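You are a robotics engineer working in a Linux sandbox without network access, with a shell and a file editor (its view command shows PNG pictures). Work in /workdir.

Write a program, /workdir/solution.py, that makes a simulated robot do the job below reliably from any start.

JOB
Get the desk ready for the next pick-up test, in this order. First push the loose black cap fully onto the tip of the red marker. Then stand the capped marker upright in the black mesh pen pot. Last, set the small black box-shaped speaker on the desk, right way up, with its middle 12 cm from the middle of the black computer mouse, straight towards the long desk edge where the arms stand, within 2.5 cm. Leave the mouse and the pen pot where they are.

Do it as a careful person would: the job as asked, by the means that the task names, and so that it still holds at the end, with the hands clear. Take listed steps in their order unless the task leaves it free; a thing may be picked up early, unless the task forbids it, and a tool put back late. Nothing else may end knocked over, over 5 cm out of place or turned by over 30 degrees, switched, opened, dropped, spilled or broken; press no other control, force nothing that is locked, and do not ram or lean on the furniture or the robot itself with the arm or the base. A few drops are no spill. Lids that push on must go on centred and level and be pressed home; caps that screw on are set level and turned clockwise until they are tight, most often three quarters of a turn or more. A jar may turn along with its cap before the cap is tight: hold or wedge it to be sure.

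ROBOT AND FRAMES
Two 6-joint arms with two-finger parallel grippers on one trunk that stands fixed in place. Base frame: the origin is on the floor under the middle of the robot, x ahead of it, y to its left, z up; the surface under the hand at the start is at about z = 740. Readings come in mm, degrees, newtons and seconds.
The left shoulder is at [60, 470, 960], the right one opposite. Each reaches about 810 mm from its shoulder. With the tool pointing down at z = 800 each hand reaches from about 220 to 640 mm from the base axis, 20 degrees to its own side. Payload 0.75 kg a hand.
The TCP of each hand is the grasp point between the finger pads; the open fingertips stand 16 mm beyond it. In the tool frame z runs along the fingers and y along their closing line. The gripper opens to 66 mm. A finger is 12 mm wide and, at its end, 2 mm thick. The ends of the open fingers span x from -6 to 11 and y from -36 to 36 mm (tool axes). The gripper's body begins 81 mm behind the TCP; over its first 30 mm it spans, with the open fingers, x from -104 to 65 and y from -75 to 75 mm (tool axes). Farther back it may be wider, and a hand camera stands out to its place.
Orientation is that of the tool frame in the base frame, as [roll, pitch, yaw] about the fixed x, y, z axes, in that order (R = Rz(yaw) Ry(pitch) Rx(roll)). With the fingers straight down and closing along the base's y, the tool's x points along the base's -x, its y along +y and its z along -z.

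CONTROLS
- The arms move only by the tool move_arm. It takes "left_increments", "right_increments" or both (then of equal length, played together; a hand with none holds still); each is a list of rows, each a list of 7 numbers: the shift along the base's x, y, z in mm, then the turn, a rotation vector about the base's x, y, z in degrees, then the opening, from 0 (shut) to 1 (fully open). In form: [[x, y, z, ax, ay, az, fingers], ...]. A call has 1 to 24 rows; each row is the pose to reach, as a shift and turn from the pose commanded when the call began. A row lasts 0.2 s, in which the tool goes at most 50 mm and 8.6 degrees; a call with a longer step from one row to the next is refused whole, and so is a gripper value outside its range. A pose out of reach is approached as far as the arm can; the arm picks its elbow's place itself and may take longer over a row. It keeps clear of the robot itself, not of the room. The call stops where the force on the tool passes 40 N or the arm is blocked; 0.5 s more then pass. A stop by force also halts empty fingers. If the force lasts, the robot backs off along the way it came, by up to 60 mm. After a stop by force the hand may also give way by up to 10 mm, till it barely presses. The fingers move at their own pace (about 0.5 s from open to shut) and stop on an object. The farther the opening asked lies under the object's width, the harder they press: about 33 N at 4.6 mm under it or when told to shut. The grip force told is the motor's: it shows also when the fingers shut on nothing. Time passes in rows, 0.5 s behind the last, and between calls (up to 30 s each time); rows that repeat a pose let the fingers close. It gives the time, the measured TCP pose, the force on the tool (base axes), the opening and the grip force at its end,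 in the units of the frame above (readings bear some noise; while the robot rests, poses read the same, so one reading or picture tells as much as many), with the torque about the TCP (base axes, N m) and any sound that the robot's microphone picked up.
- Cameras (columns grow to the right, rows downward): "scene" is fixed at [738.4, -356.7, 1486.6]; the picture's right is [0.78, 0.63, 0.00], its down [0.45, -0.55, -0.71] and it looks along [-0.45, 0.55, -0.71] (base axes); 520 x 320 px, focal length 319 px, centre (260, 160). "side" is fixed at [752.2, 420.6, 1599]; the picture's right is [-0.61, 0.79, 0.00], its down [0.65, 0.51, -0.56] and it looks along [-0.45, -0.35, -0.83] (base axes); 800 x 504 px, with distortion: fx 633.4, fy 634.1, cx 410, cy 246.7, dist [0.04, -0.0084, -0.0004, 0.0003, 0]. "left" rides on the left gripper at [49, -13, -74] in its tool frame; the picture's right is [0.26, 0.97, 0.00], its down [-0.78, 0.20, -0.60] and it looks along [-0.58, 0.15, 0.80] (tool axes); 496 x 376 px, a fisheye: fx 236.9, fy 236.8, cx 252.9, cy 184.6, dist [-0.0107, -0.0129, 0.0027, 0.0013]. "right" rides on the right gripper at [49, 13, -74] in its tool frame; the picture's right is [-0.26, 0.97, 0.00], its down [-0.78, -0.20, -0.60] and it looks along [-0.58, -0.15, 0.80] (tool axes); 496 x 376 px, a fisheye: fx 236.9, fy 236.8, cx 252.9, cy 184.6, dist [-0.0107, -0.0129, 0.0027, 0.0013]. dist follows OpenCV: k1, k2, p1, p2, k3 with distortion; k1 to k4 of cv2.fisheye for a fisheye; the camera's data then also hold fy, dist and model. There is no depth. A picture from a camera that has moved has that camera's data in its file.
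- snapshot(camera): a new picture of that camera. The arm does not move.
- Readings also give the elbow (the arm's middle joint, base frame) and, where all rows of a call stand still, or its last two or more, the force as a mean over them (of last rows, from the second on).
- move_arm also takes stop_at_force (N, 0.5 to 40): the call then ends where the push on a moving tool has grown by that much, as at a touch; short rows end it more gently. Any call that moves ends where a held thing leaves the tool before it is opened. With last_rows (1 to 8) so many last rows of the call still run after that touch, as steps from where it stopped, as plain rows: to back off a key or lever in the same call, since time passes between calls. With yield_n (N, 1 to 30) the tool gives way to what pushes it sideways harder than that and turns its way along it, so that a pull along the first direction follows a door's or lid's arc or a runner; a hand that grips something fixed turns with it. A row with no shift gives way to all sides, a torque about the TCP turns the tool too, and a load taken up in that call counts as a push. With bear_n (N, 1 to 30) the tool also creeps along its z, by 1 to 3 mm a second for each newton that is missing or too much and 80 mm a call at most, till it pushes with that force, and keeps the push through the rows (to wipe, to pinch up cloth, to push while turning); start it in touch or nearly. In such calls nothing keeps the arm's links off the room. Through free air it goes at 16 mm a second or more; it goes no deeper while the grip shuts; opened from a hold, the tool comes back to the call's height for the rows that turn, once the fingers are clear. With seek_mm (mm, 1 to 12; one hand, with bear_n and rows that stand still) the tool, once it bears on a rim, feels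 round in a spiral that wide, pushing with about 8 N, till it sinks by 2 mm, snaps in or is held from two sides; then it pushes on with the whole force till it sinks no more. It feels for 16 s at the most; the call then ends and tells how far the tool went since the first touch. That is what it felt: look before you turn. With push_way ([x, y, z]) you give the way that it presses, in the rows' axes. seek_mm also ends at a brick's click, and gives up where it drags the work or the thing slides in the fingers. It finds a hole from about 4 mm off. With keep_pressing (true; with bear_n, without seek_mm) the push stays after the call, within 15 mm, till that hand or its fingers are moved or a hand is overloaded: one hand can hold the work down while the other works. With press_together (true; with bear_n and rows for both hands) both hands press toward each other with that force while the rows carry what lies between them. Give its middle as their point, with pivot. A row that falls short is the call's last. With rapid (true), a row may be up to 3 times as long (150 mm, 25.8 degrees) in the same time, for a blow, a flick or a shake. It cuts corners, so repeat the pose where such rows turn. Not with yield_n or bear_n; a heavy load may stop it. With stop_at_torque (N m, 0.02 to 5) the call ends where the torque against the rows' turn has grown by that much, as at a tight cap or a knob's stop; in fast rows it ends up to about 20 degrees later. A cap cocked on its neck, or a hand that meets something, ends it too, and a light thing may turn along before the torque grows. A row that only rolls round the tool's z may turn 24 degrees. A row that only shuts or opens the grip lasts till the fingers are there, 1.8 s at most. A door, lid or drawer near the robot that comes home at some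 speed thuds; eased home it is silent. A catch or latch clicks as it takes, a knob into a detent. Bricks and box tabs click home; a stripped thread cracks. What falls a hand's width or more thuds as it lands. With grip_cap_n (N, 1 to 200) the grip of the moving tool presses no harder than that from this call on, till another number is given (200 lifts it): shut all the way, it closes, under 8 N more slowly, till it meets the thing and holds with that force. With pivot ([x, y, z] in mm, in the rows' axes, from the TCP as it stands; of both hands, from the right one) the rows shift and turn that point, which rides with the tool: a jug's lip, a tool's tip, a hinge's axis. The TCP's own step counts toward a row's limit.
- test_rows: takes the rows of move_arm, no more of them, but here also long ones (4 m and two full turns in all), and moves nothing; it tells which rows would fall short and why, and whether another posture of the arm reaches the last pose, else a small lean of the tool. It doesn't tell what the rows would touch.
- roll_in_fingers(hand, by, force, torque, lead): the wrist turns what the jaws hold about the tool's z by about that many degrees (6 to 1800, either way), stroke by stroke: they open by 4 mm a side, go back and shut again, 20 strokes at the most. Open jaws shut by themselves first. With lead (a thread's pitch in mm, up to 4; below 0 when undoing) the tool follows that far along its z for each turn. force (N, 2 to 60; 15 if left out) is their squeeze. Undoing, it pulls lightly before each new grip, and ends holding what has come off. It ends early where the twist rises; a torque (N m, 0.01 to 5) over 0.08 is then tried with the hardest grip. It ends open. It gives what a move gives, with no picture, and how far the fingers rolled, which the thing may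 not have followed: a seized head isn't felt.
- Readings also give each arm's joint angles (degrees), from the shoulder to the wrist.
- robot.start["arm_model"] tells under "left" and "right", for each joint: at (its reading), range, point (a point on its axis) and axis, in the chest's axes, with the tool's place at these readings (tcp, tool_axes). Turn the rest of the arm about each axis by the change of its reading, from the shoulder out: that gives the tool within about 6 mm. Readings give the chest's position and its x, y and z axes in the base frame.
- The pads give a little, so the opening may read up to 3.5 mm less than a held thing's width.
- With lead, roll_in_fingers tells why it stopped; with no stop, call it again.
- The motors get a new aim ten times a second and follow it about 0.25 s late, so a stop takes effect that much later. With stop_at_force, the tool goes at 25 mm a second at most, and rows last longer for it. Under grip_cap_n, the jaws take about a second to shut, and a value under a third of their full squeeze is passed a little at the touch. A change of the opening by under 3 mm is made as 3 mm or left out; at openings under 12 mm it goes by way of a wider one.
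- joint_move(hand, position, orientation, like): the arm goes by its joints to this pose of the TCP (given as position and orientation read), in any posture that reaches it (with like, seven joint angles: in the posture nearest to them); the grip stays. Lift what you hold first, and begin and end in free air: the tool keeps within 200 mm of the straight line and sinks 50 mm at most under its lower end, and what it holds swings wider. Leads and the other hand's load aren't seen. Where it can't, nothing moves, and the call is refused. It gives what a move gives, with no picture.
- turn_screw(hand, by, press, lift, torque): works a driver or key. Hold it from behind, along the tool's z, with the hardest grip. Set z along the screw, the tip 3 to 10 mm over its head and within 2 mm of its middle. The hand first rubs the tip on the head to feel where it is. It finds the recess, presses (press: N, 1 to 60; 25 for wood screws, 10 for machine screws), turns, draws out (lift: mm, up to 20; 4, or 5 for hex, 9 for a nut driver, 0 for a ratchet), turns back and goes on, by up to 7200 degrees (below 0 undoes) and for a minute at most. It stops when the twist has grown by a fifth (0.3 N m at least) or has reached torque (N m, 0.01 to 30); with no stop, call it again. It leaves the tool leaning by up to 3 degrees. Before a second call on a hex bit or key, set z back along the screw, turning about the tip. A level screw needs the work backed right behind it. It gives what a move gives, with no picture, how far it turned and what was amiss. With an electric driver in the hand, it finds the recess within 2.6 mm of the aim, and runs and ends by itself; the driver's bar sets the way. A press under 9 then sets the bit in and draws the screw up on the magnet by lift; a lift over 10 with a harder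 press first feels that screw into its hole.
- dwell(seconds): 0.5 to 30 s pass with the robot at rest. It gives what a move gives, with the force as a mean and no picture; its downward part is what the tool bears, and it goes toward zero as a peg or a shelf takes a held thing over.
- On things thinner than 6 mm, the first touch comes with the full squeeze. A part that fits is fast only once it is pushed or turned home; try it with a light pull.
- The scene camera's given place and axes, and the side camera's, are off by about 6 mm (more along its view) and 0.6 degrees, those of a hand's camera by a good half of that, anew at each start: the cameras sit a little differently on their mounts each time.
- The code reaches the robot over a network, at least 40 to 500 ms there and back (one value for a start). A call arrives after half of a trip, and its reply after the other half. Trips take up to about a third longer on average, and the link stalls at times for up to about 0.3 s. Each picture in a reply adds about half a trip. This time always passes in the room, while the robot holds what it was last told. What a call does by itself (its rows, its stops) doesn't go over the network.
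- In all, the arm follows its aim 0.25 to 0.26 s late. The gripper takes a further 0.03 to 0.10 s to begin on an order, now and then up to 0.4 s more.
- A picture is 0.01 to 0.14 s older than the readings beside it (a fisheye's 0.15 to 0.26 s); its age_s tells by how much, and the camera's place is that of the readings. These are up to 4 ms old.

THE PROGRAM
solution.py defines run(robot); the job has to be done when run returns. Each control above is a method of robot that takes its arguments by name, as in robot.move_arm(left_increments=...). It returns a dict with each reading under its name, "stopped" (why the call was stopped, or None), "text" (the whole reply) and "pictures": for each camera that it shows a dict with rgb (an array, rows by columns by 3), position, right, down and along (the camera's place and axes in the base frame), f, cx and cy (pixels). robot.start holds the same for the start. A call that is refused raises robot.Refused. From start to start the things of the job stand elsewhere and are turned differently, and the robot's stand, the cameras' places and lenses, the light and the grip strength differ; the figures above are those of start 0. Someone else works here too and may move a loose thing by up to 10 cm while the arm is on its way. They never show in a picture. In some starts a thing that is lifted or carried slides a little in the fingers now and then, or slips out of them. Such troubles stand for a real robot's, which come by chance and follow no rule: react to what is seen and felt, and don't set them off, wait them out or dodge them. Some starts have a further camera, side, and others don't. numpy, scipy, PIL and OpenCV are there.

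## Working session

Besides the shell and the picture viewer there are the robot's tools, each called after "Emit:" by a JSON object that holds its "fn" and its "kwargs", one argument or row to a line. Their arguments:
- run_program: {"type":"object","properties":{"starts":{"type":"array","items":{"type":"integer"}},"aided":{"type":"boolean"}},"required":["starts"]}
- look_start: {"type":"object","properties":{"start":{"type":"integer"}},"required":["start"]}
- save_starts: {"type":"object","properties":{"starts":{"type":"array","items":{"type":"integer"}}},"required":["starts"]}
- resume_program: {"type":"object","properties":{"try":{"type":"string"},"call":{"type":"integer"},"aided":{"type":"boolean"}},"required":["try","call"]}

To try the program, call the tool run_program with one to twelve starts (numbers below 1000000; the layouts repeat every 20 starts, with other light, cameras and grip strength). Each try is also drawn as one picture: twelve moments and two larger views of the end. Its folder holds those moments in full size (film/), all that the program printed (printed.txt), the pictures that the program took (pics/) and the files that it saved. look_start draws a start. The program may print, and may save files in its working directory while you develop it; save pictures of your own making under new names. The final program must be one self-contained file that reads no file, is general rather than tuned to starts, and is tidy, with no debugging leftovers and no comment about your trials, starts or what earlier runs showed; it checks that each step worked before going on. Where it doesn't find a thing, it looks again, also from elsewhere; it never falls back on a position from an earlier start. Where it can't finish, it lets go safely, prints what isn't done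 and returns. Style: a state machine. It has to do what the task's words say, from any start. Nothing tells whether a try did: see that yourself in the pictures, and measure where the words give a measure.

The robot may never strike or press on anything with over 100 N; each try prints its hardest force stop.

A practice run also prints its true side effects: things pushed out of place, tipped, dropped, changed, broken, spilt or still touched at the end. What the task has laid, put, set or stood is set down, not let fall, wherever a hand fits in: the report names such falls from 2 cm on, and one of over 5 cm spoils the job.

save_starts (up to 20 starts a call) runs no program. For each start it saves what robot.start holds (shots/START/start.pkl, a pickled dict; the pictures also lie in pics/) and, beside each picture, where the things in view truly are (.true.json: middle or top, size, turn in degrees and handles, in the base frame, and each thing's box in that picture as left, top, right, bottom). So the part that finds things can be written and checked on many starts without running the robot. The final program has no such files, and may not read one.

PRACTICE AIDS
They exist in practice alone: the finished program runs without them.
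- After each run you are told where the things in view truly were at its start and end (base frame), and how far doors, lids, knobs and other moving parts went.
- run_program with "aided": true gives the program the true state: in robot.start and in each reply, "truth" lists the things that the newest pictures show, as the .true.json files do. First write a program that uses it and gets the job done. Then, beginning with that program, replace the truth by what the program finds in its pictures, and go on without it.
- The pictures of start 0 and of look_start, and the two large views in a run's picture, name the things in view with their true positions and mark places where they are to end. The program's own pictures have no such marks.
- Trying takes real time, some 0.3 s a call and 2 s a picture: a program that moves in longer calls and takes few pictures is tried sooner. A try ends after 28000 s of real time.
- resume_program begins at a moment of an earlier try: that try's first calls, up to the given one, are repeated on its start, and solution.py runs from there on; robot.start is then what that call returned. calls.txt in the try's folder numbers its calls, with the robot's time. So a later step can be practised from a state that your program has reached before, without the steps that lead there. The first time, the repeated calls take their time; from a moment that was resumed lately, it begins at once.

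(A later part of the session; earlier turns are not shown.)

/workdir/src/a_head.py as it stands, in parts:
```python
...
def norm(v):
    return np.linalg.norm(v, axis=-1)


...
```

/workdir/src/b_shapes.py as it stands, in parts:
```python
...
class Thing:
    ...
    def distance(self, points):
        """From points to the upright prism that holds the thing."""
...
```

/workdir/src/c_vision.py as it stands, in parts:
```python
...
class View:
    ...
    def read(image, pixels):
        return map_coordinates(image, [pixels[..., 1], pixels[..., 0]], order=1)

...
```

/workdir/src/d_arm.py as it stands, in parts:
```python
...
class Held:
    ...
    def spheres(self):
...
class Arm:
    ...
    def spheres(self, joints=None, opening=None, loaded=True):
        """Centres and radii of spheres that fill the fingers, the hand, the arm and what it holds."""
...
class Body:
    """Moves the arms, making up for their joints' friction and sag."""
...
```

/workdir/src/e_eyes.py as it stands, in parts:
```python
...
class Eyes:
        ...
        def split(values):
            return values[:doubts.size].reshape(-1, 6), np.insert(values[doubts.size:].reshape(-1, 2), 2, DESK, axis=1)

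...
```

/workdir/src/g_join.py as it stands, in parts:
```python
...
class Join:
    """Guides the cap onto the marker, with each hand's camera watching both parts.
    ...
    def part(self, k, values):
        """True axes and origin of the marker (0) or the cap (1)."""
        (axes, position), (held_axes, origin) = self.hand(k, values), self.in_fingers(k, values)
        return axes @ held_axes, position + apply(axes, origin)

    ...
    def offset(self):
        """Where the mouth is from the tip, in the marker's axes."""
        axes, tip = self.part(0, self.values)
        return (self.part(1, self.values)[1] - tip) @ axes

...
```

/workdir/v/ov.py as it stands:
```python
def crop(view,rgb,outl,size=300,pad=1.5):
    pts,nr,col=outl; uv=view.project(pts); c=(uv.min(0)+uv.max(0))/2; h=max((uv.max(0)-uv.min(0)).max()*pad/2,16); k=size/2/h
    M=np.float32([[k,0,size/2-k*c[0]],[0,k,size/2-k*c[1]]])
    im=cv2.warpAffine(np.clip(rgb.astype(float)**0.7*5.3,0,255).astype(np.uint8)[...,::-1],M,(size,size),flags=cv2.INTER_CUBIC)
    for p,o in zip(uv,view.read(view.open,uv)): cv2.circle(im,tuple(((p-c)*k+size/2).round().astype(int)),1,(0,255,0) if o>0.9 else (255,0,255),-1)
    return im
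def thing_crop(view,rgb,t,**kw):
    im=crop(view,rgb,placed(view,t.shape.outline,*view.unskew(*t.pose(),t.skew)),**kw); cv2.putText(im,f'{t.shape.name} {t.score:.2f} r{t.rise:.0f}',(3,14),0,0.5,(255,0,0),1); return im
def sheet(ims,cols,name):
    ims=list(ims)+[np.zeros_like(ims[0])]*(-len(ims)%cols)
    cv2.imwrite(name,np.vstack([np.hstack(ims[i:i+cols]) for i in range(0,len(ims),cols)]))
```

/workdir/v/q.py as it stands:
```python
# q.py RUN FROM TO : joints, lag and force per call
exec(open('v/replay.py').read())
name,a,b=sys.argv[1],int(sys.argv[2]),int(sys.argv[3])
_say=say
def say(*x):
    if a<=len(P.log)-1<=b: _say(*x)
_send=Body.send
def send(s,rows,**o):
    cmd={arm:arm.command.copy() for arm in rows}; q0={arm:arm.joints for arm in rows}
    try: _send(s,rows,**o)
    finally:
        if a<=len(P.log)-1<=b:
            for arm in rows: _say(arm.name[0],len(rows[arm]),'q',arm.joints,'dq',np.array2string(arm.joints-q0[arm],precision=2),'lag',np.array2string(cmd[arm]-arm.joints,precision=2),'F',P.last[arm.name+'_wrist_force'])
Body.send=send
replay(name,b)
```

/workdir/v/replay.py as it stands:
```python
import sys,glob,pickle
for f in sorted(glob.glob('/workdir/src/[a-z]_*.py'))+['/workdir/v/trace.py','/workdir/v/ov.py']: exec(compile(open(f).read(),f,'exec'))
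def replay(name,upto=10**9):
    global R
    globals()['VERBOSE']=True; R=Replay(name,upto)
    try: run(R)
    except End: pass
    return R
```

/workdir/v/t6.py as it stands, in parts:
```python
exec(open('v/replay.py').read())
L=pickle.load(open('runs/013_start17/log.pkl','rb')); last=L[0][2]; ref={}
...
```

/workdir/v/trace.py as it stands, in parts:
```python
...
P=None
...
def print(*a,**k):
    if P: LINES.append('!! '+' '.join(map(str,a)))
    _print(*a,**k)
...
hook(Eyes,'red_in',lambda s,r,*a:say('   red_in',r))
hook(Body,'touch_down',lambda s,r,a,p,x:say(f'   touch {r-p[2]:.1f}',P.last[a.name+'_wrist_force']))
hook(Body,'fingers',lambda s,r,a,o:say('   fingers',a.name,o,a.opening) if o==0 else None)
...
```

```bash
cd /workdir; cut -c1-175 runs/017_start1/trace.txt | head -56 | tail -48
```

```text
[23 58s]    close cap [505. -17.] h0 s0.96 e[5. 3.] z-2 skew [ 2.4 -1.8 -0. ]
[29 69s]    fingers right 0 11.0
[30 71s] == cap_marker
[30 71s]    hold before [51.1  0.  38.7] [88.3  0.  46.9]
[31 71s]    hold [49.8  1.1 39.6] [88.8  1.2 46.1]
[31 71s]    hold before [23.7  0.  38. ] [57.4  0.  81.9]
[32 71s]    hold [25.4 -0.5 40.2] [57.4  2.7 81.8]
[42 100s]    look 0.95 0.84 0.31 0.56 off [ 20.2  -5.9 -18.9] t1.5 true d 20 dp [-11.   -1.9 -10.5] sk [-1.8  0.   2.2 -1.2 -0.8  1.1]
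[45 103s]    look 0.95 0.82 0.62 0.04 off [22.3  2.5  1.2] t0.9 true d 21 dp [-11.2  -1.7 -10.7] sk [-1.6  0.7  2.3 -0.9 -2.   0.5]
[50 107s]    look 0.95 0.80 0.63 0.38 off [12.2  2.   1.4] t0.3 true d 11 dp [-11.4  -1.5 -10.3] sk [-1.7  1.3  2.5 -1.1 -2.3  0.3]
[54 110s]    look 0.93 0.79 0.59 0.49 off [-2.7  1.5 -2.9] t2.2 true d 1 dp [-13.7   1.9 -12.2] sk [-2.1  1.4  3.  -1.1 -2.4  0.2]
[61 117s]    look 0.95 0.78 0.54 0.29 off [1.3 1.5 2.6] t1.3 true d 6 dp [-13.9   2.6 -12.6] sk [-2.   1.1  2.7 -1.4 -2.8  0.3]
[66 121s]    look 0.95 0.79 0.58 0.29 off [1.3 1.6 1. ] t0.5 true d 6 dp [-14.5   3.4 -12.9] sk [-1.9  1.2  2.8 -1.6 -2.8  0.4]
[71 125s]    look 0.88 0.78 0.57 0.43 off [-7.7  3.7  1.2] t0.6 true d -2 dp [-13.9   4.1 -13.5] sk [-2.   1.2  3.1 -1.5 -2.8  0.5]
[76 130s]    look 0.88 0.61 0.49 0.40 off [-8.9  2.1  0. ] t0.1 true d -3 dp [-14.3   4.4 -13.7] sk [-1.9  1.2  3.1 -1.6 -2.8  0.6]
[77 133s]    stroke -19 [-19.3  -1.    0.1] [-11.4, -12.1, 3.7]
[78 135s]    stroke -27 [-21.3   0.4   0.4] [-10.1, -16.3, 3.8]
[79 136s]    squeeze 5 [-42.7  -6.9   6.5] [7.0, 18.0]
[80 138s]    squeeze 12 [-46.8  -6.6   6.2] [8.0, 21.0]
[81 140s]    squeeze 18 [-47.   -6.3   6.2] [14.0, 25.0]
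[82 141s]    squeeze 23 [-47.1  -6.7   6.3] [26.0, 18.0]
[83 143s]    squeeze 27 [-47.2  -6.5   6.4] [25.0, 26.0]
[84 145s]    squeeze 31 [-47.7  -6.    7.2] [29.0, 28.0]
!! cap_marker: the cap has slipped out of the right hand
[85 147s] == recover
[85 147s] == survey
[86 148s]    STOPPED stopped in row 1 (right hand): the held thing left the tool; the commanded pose is now the measured one
!! survey: stopped in row 1 (right hand): the held thing left the tool; the commanded pose is now the measured one
[86 148s] == recover
[86 148s] == survey
[94 164s]    mou [506. -85.] h3 s1.32 e[ 1. -1.] | pot [352.  84.] h-0 s0.53 e[ 0. -1.] | spe [647. 112.] h170 s1.43 e[ 1. -1.] | cap [ 780. -217.] h1 s0.27 e[ 491. -476.]
[94 164s] == take cap right inf (-35,) []
!! fetch_parts: the hand cannot get at the cap
[94 164s] == recover
[95 172s] == survey
[100 174s]    mou [503. -84.] h3 s1.37 e[-2.  0.] | pot [349.  85.] h-0 s0.54 e[-3.  0.] | spe [645. 114.] h170 s1.46 e[-1.  1.] | cap [ 693. -232.] h1 s0.27 e[ 378. -581.]
[100 174s] == take cap right 2.1 (-35,) []
[103 188s]    close None
!! fetch_parts: the cap is not where it was
[103 188s] == recover
[103 188s] == survey
[108 192s]    mou [500. -81.] h2 s1.39 e[-5.  3.] | pot [345.  89.] h-0 s0.68 e[-7.  4.] | spe [642. 117.] h170 s1.46 e[-4.  4.] | cap [ 781. -256.] h1 s0.28 e[ 455. -516.]
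[108 192s] == take cap right inf (-35,) []
!! fetch_parts: the hand cannot get at the cap
[108 192s] == recover
[108 192s] == survey
[114 206s]    mou [499. -81.] h2 s1.41 e[-6.  3.] | pot [345.  89.] h-0 s0.50 e[-7.  4.] | spe [641. 117.] h170 s1.48 e[-5.  4.] | cap [ 779. -257.] h1 s0.28 e[ 281. -580.]
[114 206s] == take cap right inf (-35,) []
```

View /workdir/runs/017_start1/film.png

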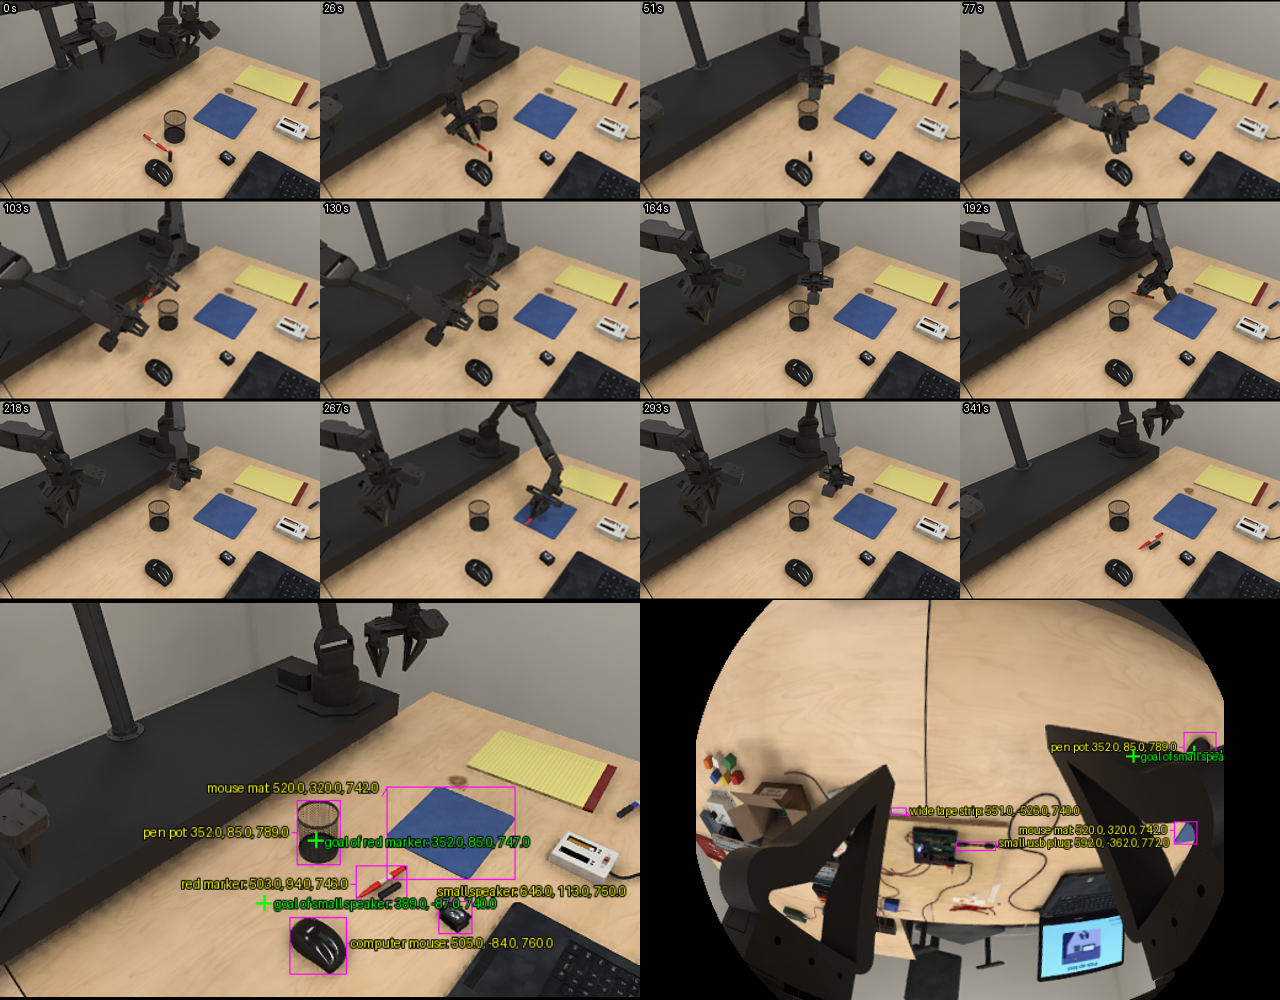

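```bash
cd /workdir; python3 v/jl.py 017_start1 50 54 76; python3 v/q.py 017_start1 33 40 | cut -c1-200
```

```text
[33 77s] r 24 q [ 35.9  46.8  61.5  40.5  58.3 -29.7] dq [ -1.27 -11.03  11.14   8.02   1.75  37.63] lag [ 0.23 -2.51 -0.11 -1.   -0.61  0.69] F [6.0, 6.4, -7.6]
[34 83s] r 24 q [33.8 34.1 87.7 53.6 63.  47.2] dq [ -2.09 -12.69  26.23  13.19   4.6   76.89] lag [-0.18 -1.08 -0.91  0.25  1.07  0.13] F [15.3, 10.7, -6.6]
[35 86s] r 14 q [32.7 31.5 99.  60.1 66.4 86.7] dq [-1.13 -2.54 11.35  6.49  3.48 39.48] lag [-0.3   1.5  -0.55  0.98  0.73 -1.18] F [1.7, 2.1, 5.7]
[36 92s] l 24 q [-45.5  16.5 110.9 -26.9  52.7 -64.8] dq [  0.29 -11.18   0.69 -34.15 -13.18 -73.65] lag [ 0.48 -0.36 -0.4  -1.57 -0.13  1.27] F [11.1, -10.4, -4.5]
[37 96s] l 19 q [ -44.6   22.3  110.8  -51.6   43.8 -118.2] dq [  0.88   5.77  -0.11 -24.62  -8.81 -53.39] lag [ 0.52  1.17  0.37 -3.31 -0.44  3.73] F [-2.3, 3.2, 4.7]
[38 98s] l 2 q [ -43.6   21.2  111.7  -55.8   43.8 -113.3] dq [ 1.06 -1.06  0.86 -4.22 -0.06  4.9 ] lag [ 0.5  -0.89  0.57 -3.56 -0.43  3.83] F [10.6, -11.5, -6.6]
[39 99s] r 4 q [38.1 36.8 92.5 63.3 65.6 89.4] dq [ 5.48  5.14 -6.76  3.19 -0.82  2.63] lag [-0.01  1.61 -1.59  1.22  0.81 -1.12] F [-11.1, -9.7, 4.7]
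[40 100s] r 3 q [39.1 37.4 91.3 63.6 65.2 90.3] dq [ 0.98  0.56 -1.22  0.23 -0.42  0.89] lag [-0.08  1.49 -1.47  1.34  0.91 -1.11] F [-11.0, -10.4, 3.4]
```

View /workdir/v/a.png

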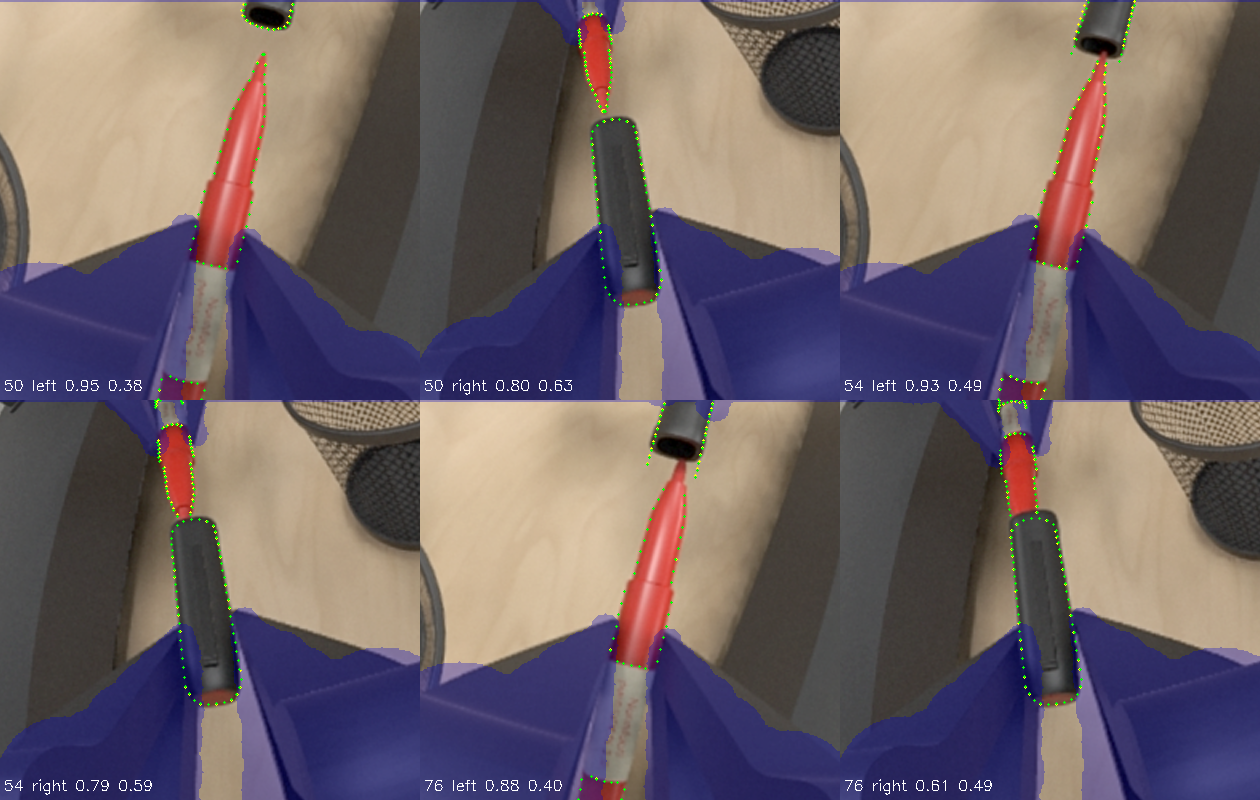

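```bash
cd /workdir; cat > v/tr.py <<'EOF'
# tr.py RUN NAME: changes of a thing's true place per call
import sys,glob,pickle,numpy as np
log=pickle.load(open(glob.glob(f'runs/{sys.argv[1]}*')[0]+'/log.pkl','rb'))
a,b=(int(sys.argv[3]),int(sys.argv[4])) if len(sys.argv)>3 else (0,10**6)
for name in sys.argv[2].split(','):
    last=None;li=0
    for i,(n,k,r) in enumerate(log):
        for t in r.get('truth') or []:
            if t['name']==name and a<=i<=b:
                c=np.array(t['centre'])
                if last is None or np.linalg.norm(c-last)>2: print(name,f'{li}->{i}',n,c,t['yaw']); last=c
                li=i
EOF
python3 v/tr.py 017_start1 'pen pot'
cat > /tmp/d.py <<'EOF'
exec(open('v/replay.py').read())
def say(*x): pass
_t=Body.command
def command(s,targets):
    i=R.i
    if 32<=i<=38:
        for arm,q in targets.items():
            q=np.array(q)-arm.sag; c,r=arm.spheres(q); pot=JOB.things['pot']; d=pot.distance(c)-r
            k=np.unravel_index(d.argmin(),d.shape); print(i+1,arm.name,len(q),'pot',pot.xy,'gaps',d.min(1)[::3].round(),'sphere',k[1]-len(r),c[k],r[k[1]])
    _t(s,targets)
Body.command=command
_l=Join.look
def look(s):
    r=_l(s); print(R.i,r.round(2),s.offset(),s.values[:5],s.values[5:10],s.values[10:13])
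    e=[(s.hands[k].position+s.hands[k].axes@[49,13*(-1 if s.hands[k].name=='left' else 1),-74]-s.part(0,s.values)[1])@s.part(0,s.values)[0] for k in (0,1)]
    if R.i==42: print(e)
    return r
Join.look=look
replay('017_start1',77)
EOF
python3 /tmp/d.py; python3 - <<'EOF'
import pickle
log=pickle.load(open('/workdir/runs/017_start1/log.pkl','rb'))
for i in (35,36,37,38): print(log[i][2]['left_joint angles'], log[i][2]['left_ft_torque'], log[i][2]['left_position'])
EOF
```

```text
pen pot 0->0 start [437.  79. 789.] 167.0
pen pot 3->4 move_arm [375. 108. 789.] 168.0
pen pot 8->9 move_arm [376. 110. 789.] 167.0
pen pot 16->17 move_arm [375. 112. 789.] 166.0
pen pot 87->88 move_arm [353.  85. 789.] 179.0
33 right 48 pot [441.5  75.4] gaps [ 60.  67.  62.  58.  57.  54.  54.  57.  54.  52.  60.  71.  87. 105. 123. 130.] sphere -36 [466.5 -19.1 845.1] 7.0
36 left 25 pot [441.5  75.4] gaps [ 61.  84.  93.  97. 104. 107. 109.  88.  68.] sphere -20 [357.1 157.9 884.1] 30.0
38 left 2 pot [441.5  75.4] gaps [73.] sphere -54 [339.  114.4 886.9] 12.0
39 right 4 pot [441.5  75.4] gaps [120. 104.] sphere -36 [316.8  -8.5 848.5] 7.0
42 [0.9 0.8 0.3 0.6] [ 20.2  -5.9 -18.9] [ 0.  -0.2  0.1 -0.2  0.3] [-1.2  0.   0.1 -0.1  0. ] [-11.   -1.9 -10.5]
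[array([-48.7,  12.9, 100. ]), array([105.3,  15.6,  77.3])]
45 [0.9 0.8 0.6 0. ] [22.3  2.5  1.2] [ 0.  -0.2 -0.  -0.3  0.3] [-1.3 -0.   0.1 -0.3 -0. ] [-11.2  -1.7 -10.7]
50 [0.9 0.8 0.6 0.4] [12.2  2.   1.4] [ 0.  -0.2 -0.1 -0.2  0.3] [-1.3 -0.1  0.1 -0.5 -0.1] [-11.4  -1.5 -10.3]
54 [0.9 0.8 0.6 0.5] [-2.7  1.5 -2.9] [ 0.  -0.2  0.1 -1.1  0.4] [-1.2 -0.2  0.1 -0.4 -0.2] [-13.7   1.9 -12.2]
61 [0.9 0.8 0.5 0.3] [1.3 1.5 2.6] [ 0.  -0.3 -0.3 -0.2  0.3] [-1.3 -0.3  0.1 -0.4 -0.3] [-13.9   2.6 -12.6]
66 [0.9 0.8 0.6 0.3] [1.3 1.6 1. ] [ 0.  -0.3 -0.3 -0.3  0.3] [-1.3 -0.3  0.  -0.4 -0.4] [-14.5   3.4 -12.9]
71 [0.9 0.8 0.6 0.4] [-7.7  3.7  1.2] [ 0.  -0.3 -0.3 -0.4  0.3] [-1.3 -0.4  0.  -0.4 -0.5] [-13.9   4.1 -13.5]
76 [0.9 0.6 0.5 0.4] [-8.9  2.1  0. ] [ 0.  -0.2 -0.3 -0.4  0.3] [-1.3 -0.5 -0.  -0.3 -0.5] [-14.3   4.4 -13.7]
[45.8, 27.8, 0.0, 110.1, -7.2, 65.9, -8.8] [-1.16, -0.71, 0.03] [295.3, 260.8, 793.2]
[45.5, 16.6, 0.0, 110.9, 27.0, 52.7, 64.7] [0.25, 0.27, -0.28] [282.7, 140.6, 862.1]
[44.6, 22.3, 0.0, 110.8, 51.6, 43.8, 118.1] [-0.01, 0.28, -0.11] [293.2, 87.5, 848.6]
[43.6, 21.3, 0.0, 111.6, 55.9, 43.8, 113.1] [0.08, 0.04, -0.08] [297.8, 86.0, 858.6]
```

```bash
cd /workdir; head -8 runs/017_start1/trace.txt | cut -c1-200; cat > /tmp/d.py <<'EOF'
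exec(open('v/replay.py').read())
def say(*x): pass
_t=Body.command
def command(s,targets):
    i=R.i; _t(s,targets)
    for arm,q in targets.items():
        q=np.array(q)-arm.sag; c,r=arm.spheres(q); pot=JOB.things['pot']; d=pot.distance(c)-r
        k=np.unravel_index(d.argmin(),d.shape); print(i+1,arm.name,len(q),'gaps',d.min(1)[::max(1,len(q)//8)].round(),'sphere',k[1]-len(r),c[k],r[k[1]],arm.position,arm.axes[:,2]*10,arm.axes[:,0]*10,P.last[arm.name+'_wrist_force'])
Body.command=command
replay('017_start1',10)
EOF
python3 /tmp/d.py; ls runs/017_start1/pics | head -20; ls runs/017_start1/film; python3 - <<'EOF'
import cv2,glob,numpy as np
fs=sorted(glob.glob('/workdir/runs/017_start1/pics/*_left.png'))[:3]; print(fs)
f=sorted(glob.glob('/workdir/runs/017_start1/film/*'))[1]
im=cv2.imread(f); print(im.shape)
ims=[cv2.imread(x) for x in fs[1:3]]+[cv2.resize(im,(int(376*im.shape[1]/im.shape[0]),376))]
cv2.imwrite('/workdir/v/a.png',np.hstack(ims))
EOF
```

```text
[0 0s]    mou [511. -87.] h3 s1.61 e[ 6. -3.] | pot [442.  75.] h0 s1.06 e[ 5. -4.] | spe [650. 110.] h170 s1.44 e[ 4. -3.] | mar [418.  -4.] h0 s1.66 e[ 5. -4.] | cap [504. -24.] h0 s1.50 e[ 4. -4.]
[0 0s] == take marker left 8.1 (28,) []
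[5 22s]    close mar [415.  -9.] h-3 s0.98 e[ 2. -9.] z-0 skew [ 0.9 -0.7  1.3]
[7 24s]    close mar [410.  -9.] h-3 s0.99 e[-3. -9.] z-2 skew [1.3 0.8 1.3]
[14 34s]    touch 2.9 [0.1, -6.7, 16.5]
[16 37s]    fingers left 0 10.5
[17 40s] == take cap right 4.5 (-35,) []
[21 56s]    close cap [506. -19.] h0 s0.93 e[6. 1.] z-0 skew [ 0.6 -1.7  0.1]
1 right 15 gaps [296. 301. 307. 315. 325. 336. 348. 361. 375. 389. 401. 414. 426. 439. 439.] sphere -92 [ 280.7  -96.6 1064.2] 2.5 [ 289.4 -396.2 1005.4] [ -0.1   0.1 -10. ] [-9.5 -3.1  0.1] [11.0, 5.6, 3.9]
2 left 41 gaps [208. 170. 124.  83.  73.  55.  75.  85.  50.] sphere -59 [380.3   6.6 825.4] 2.5 [367.1  -9.2 835.1] [ 4.4  1.4 -8.9] [ 9.  -0.6  4.4] [-2.7, 7.1, 3.8]
6 left 4 gaps [38. 27. 18. 18.] sphere -39 [386.7  31.9 823.5] 12.0 [395.9 -13.9 791. ] [ 4.6  0.4 -8.9] [ 8.9 -1.1  4.5] [1.9, -5.9, 4.2]
8 left 3 gaps [16. 12. 12.] sphere -39 [392.9  34.4 798.2] 12.0 [403.4 -12.7 768.8] [ 4.9  0.3 -8.7] [ 8.7 -1.   4.8] [1.8, -4.4, 5.6]
9 left 2 gaps [11. 11.] sphere -39 [392.9  34.8 798. ] 12.0 [403.9 -10.2 764.3] [ 4.9  0.3 -8.7] [ 8.7 -1.1  4.8] [1.4, -5.9, 4.3]
10 left 5 gaps [14. 14. 10.  6.  6.] sphere -39 [398.3  36.2 792.9] 12.0 [411.6  -8.3 758.4] [ 4.9  0.4 -8.7] [ 8.7 -1.1  4.8] [-5.4, 9.2, 5.0]
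000_left.json
000_left.png
000_right.json
000_right.png
000_scene.json
000_scene.png
000_side.json
000_side.png
008_left.json
008_left.png
010_left.json
010_left.png
030_right.json
030_right.png
032_right.json
032_right.png
042_left.json
042_left.png
043_right.json
043_right.png
00_0s.png
01_26s.png
02_51s.png
03_77s.png
04_103s.png
05_130s.png
06_164s.png
07_192s.png
08_218s.png
09_267s.png
10_293s.png
11_341s.png
['/workdir/runs/017_start1/pics/000_left.png', '/workdir/runs/017_start1/pics/008_left.png', '/workdir/runs/017_start1/pics/010_left.png']
(400, 640, 3)
```

View /workdir/v/a.png

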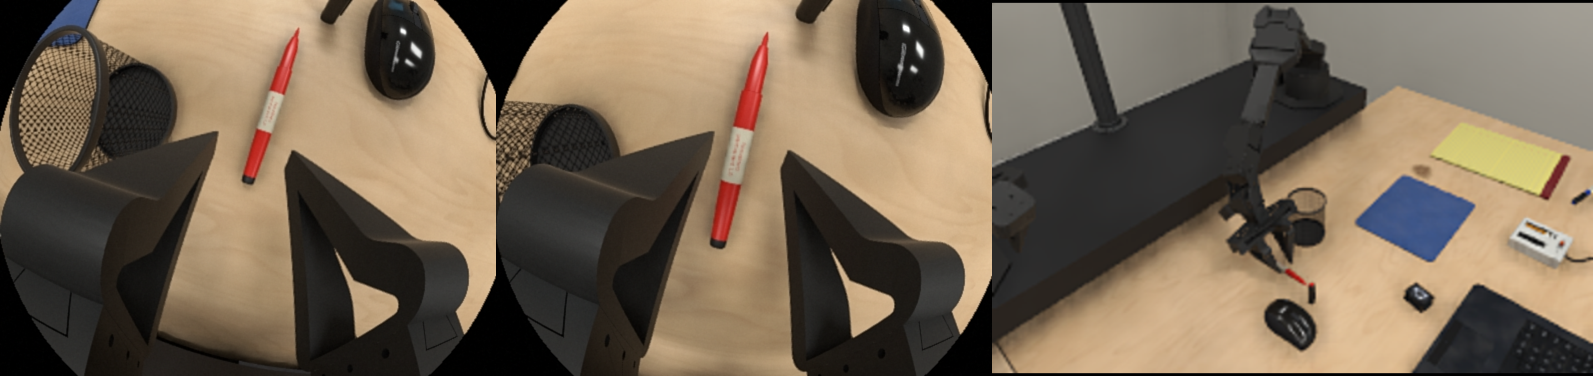

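```bash
cd /workdir; grep -v "look\|stroke\|squeeze" runs/017_start2/trace.txt | cut -c1-215 | sed -n '14,30p'; echo; grep -v "look\|stroke\|squeeze" runs/017_start5/trace.txt | cut -c1-200 | sed -n '20,40p'; python3 v/tr.py 017_start5 'small speaker,computer mouse,pen pot'
```

```text
[32 61s]    hold before [51.1  0.  38.7] [88.3  0.  46.9]
[33 61s]    hold [42.  -0.4 39.8] [84.3 -0.5 53.7]
[91 147s]    heard snap
[97 153s]    hold before [1.2 0.1 8. ] [-48.1  -0.8 -87.6]
[98 153s]    hold [-0.4  0.8 10. ] [-48.4   0.3 -87.5]
[98 153s] == stand_marker
[102 169s]    hold before [-0.4  0.8 10. ] [-48.4   0.3 -87.5]
[103 169s]    hold [-0.5  0.9  9.8] [-48.3   0.2 -87.5]
[104 169s]    close pot [417. 166.] h0 s0.57 e[9. 8.] z-6 skew [-1.2 -1.8  1. ]
[109 174s]    close pot [407. 163.] h0 s0.61 e[-1.  5.] z-5 skew [ 0.  -0.4  0.8]
[112 178s]    touch -3.2 [-8.2, 7.1, 10.0]
[115 182s] == survey
[121 188s]    mou [ 473. -105.] h1 s1.62 e[5. 0.] | pot [413. 160.] h-0 s0.94 e[5. 2.] | spe [613. 173.] h144 s1.54 e[5. 2.] | mar [379. 193.] h130 s0.52 e[-31.  45.]
[121 188s]    red_in True
[121 188s] == take marker left 5.8 (26,) []
[125 203s]    close None
!! fetch_marker: the marker is not where it was

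[74 146s]    hold before [1.  0.4 6. ] [-64.5  -0.2 -76.4]
[75 146s]    hold [1.7 0.4 7.2] [-63.6  -0.5 -77.2]
[76 146s]    close pot [382.  98.] h0 s0.59 e[7. 8.] z-5 skew [ 1.1 -0.3  2.9]
[81 157s]    close pot [375.  98.] h0 s0.49 e[-0.  8.] z-2 skew [2.1 0.  1.5]
[84 162s]    touch -3.0 [2.5, -1.0, 9.4]
[87 166s] == survey
[93 173s]    mou [ 644. -102.] h3 s1.58 e[4. 2.] | pot [378.  91.] h-0 s0.96 e[3. 1.] | spe [581.   2.] h153 s1.86 e[3. 1.] | mar [333. -52.] h248 s0.30 e[ -52. -121.]
[93 173s]    red_in True
[93 173s] == take speaker right 7.7 (-35,) []
[96 186s]    close spe [577.   4.] h152 s0.83 e[-1.  3.] z-0 skew [ 0.2  0.4 -1.1]
[98 190s]    close spe [576.   6.] h152 s0.82 e[-2.  5.] z1 skew [ 0.8  0.7 -1.4]
[103 204s]    touch 4.2 [-2.2, -2.4, 13.0]
[105 207s]    fingers right 0 44.4
[106 211s] == place_speaker
[113 225s]    mou [ 644. -102.] h3 s0.81 e[4. 2.]
[116 234s]    touch 8.4 [-11.8, -12.4, 15.3]
[119 238s] == survey
[125 245s]    mou [645. -99.] h3 s1.57 e[5. 5.] | pot [380.  94.] h-0 s0.92 e[5. 4.] | spe [ 739. -148.] h92 s0.27 e[425.  81.] | mar [335. -48.] h248 s0.29 e[ -50. -117.]
[125 245s]    red_in True
[125 245s] == take speaker left inf (-10,) []
!! fetch_speaker: the hand cannot get at the speaker
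small speaker 0->0 start [578.   1. 750.] -27.0
small speaker 104->105 move_arm [579.   1. 752.] -27.0
small speaker 105->106 move_arm [576.  -1. 768.] -26.0
small speaker 106->107 move_arm [568. -22. 809.] -48.0
small speaker 107->108 move_arm [552. -58. 811.] -75.0
small speaker 108->109 move_arm [ 533. -104.  789.] -99.0
small speaker 113->114 move_arm [ 529. -107.  756.] -99.0
small speaker 114->115 move_arm [ 527. -109.  754.] -99.0
small speaker 115->116 move_arm [ 534. -105.  753.] -98.0
small speaker 116->117 move_arm [ 530. -110.  752.] -99.0
small speaker 117->118 move_arm [ 530. -101.  752.] -102.0
small speaker 118->119 move_arm [498. -93. 794.] -102.0
small speaker 120->121 move_arm [ 315. -229.  997.] -55.0
small speaker 125->126 snapshot [ 313. -230.  998.] -54.0
small speaker 153->154 snapshot [ 313. -230. 1001.] -53.0
small speaker 178->179 move_arm [ 285. -382.  987.] -74.0
computer mouse 0->0 start [ 640. -104.  760.] -89.0
pen pot 0->0 start [375.  90. 789.] -26.0
```

View /workdir/runs/017_start5/film/11_351s.png

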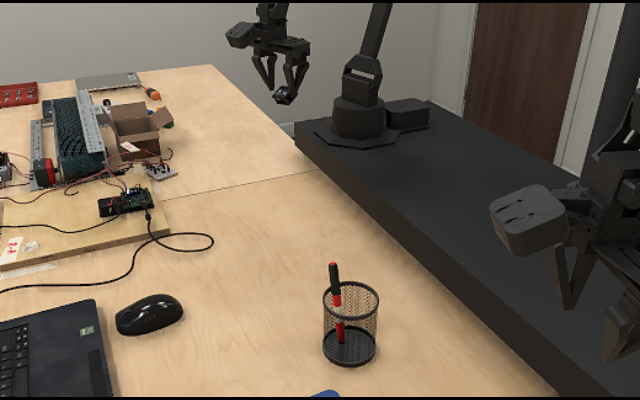

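```bash
cd /workdir; python3 - <<'EOF'
import pickle,glob,cv2,numpy as np
log=pickle.load(open('/workdir/runs/017_start5/log.pkl','rb'))
for i in list(range(103,107))+list(range(114,122)):
    n,k,r=log[i]
    if n=='move_arm': print(i,[ (a[0],len(v),round(v[-1][6],2)) for a,v in k.items()],r['right_opening'],r['right_grip_force'],r['right_position'],r['right_orientation'],r['right_wrist_force'],[ (t['centre'],t['size']) for t in r['truth'] if 'speaker' in t['name']])
fs=sorted(glob.glob('/workdir/runs/017_start5/pics/*_right.png')); print([f[-13:-10] for f in fs])
pick=[f for f in fs if 185<int(f[-13:-10])<255]; print(pick)
ims=[np.clip(cv2.imread(x).astype(float)**0.7*5.3,0,255).astype(np.uint8) for x in pick[-3:]]
cv2.imwrite('/workdir/v/a.png',np.hstack(ims))
EOF
```

```text
103 [('r', 13, 1.0)] 66.0 0.1 [573.3, 3.9, 765.1] [-169.8, 35.0, -111.2] [-2.2, -2.4, 13.0] [([578.0, 1.0, 750.0], [46.0, 35.0, 20.0])]
104 [('r', 3, 1.0)] 66.0 0.1 [571.3, 0.3, 765.4] [-170.4, 33.7, -111.6] [11.3, 8.6, -9.1] [([578.0, 1.0, 750.0], [46.0, 35.0, 20.0])]
105 [('r', 2, 0.0)] 44.4 32.9 [571.3, 0.4, 767.4] [-170.4, 33.7, -111.6] [9.3, 8.4, -1.9] [([579.0, 1.0, 752.0], [46.0, 35.0, 20.0])]
106 [('r', 13, 0.0)] 44.4 33.0 [568.8, -2.1, 784.0] [-170.7, 32.8, -111.5] [12.3, 11.1, -0.1] [([576.0, -1.0, 768.0], [46.0, 35.0, 20.0])]
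114 [('r', 4, 0.0)] 44.4 32.9 [519.7, -98.5, 773.5] [-179.9, 36.0, 171.5] [-11.8, -12.7, 5.4] [([529.0, -107.0, 756.0], [46.0, 35.0, 20.0])]
115 [('r', 2, 0.0)] 44.4 32.6 [518.1, -100.6, 771.3] [-179.3, 34.8, 172.0] [-12.4, -14.1, 4.0] [([527.0, -109.0, 754.0], [46.0, 35.0, 20.0])]
116 [('r', 4, 0.0)] 44.4 33.2 [523.9, -96.4, 770.1] [-179.8, 37.3, 172.1] [-11.8, -12.4, 15.3] [([534.0, -105.0, 753.0], [46.0, 35.0, 20.0])]
117 [('r', 2, 0.0)] 44.4 32.8 [520.5, -101.3, 769.9] [-178.8, 36.1, 172.1] [12.9, 13.8, -7.7] [([530.0, -110.0, 752.0], [46.0, 35.0, 20.0])]
118 [('r', 2, 1.0)] 66.0 0.0 [520.1, -102.6, 769.6] [-178.5, 36.1, 172.4] [12.2, 12.9, -7.6] [([530.0, -101.0, 752.0], [46.0, 35.0, 20.0])]
119 [('r', 5, 1.0)] 66.0 0.0 [489.3, -95.5, 812.2] [-177.7, 36.1, 173.1] [13.1, 13.9, -9.1] [([498.0, -93.0, 794.0], [46.0, 35.0, 20.0])]
120 [('l', 9, 1.0)] 66.0 0.1 [488.3, -95.6, 812.9] [-177.6, 36.1, 173.2] [9.1, 10.6, -8.3] [([498.0, -93.0, 795.0], [46.0, 35.0, 20.0])]
121 [('r', 16, 1.0)] 66.0 0.1 [325.6, -237.2, 1012.6] [178.2, 1.0, -138.8] [11.8, 11.7, 0.5] [([315.0, -229.0, 997.0], [46.0, 35.0, 20.0])]
['000', '006', '009', '047', '060', '063', '067', '071', '076', '087', '117', '121', '123', '141', '154', '158', '162', '166', '170', '174', '178', '182', '186', '190', '194', '198', '202', '206']
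['/workdir/runs/017_start5/pics/186_right.png', '/workdir/runs/017_start5/pics/190_right.png', '/workdir/runs/017_start5/pics/194_right.png', '/workdir/runs/017_start5/pics/198_right.png', '/workdir/runs/017_start5/pics/202_right.png', '/workdir/runs/017_start5/pics/206_right.png']
```

```bash
cd /workdir; python3 - <<'EOF'
import cv2,numpy as np
ims=[np.clip(cv2.imread(f'/workdir/runs/017_start5/pics/{x}_right.png').astype(float)**0.6*9.3,0,255).astype(np.uint8)[40:300,110:400] for x in ('121','123','141','154')]
cv2.imwrite('/workdir/v/a.png',cv2.resize(np.hstack(ims),None,fx=1.35,fy=1.35,interpolation=cv2.INTER_CUBIC))
EOF
```

```text
(no output)
```

View /workdir/v/a.png

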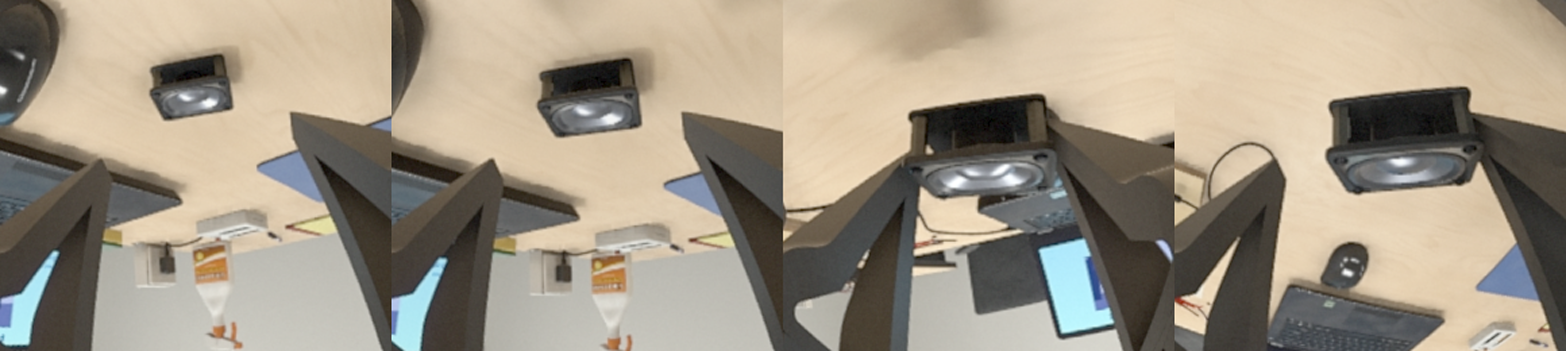

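```bash
cd /workdir; python3 - <<'EOF'
import cv2,numpy as np,glob
g=lambda f:np.clip(cv2.imread(f).astype(float)**0.55*12.3,0,255).astype(np.uint8)
a=[cv2.resize(g(f'/workdir/runs/017_start5/pics/{x}_right.png')[85:215,x0:x0+150],None,fx=3.4,fy=3.4,interpolation=cv2.INTER_CUBIC) for x,x0 in (('141',185),('154',215))]
f=g('/workdir/runs/017_start5/film/11_351s.png')[65:117,255:315]; a.append(cv2.resize(f,a[0].shape[1::-1],interpolation=cv2.INTER_CUBIC))
cv2.imwrite('/workdir/v/a.png',np.hstack(a))
EOF
```

```text
(no output)
```

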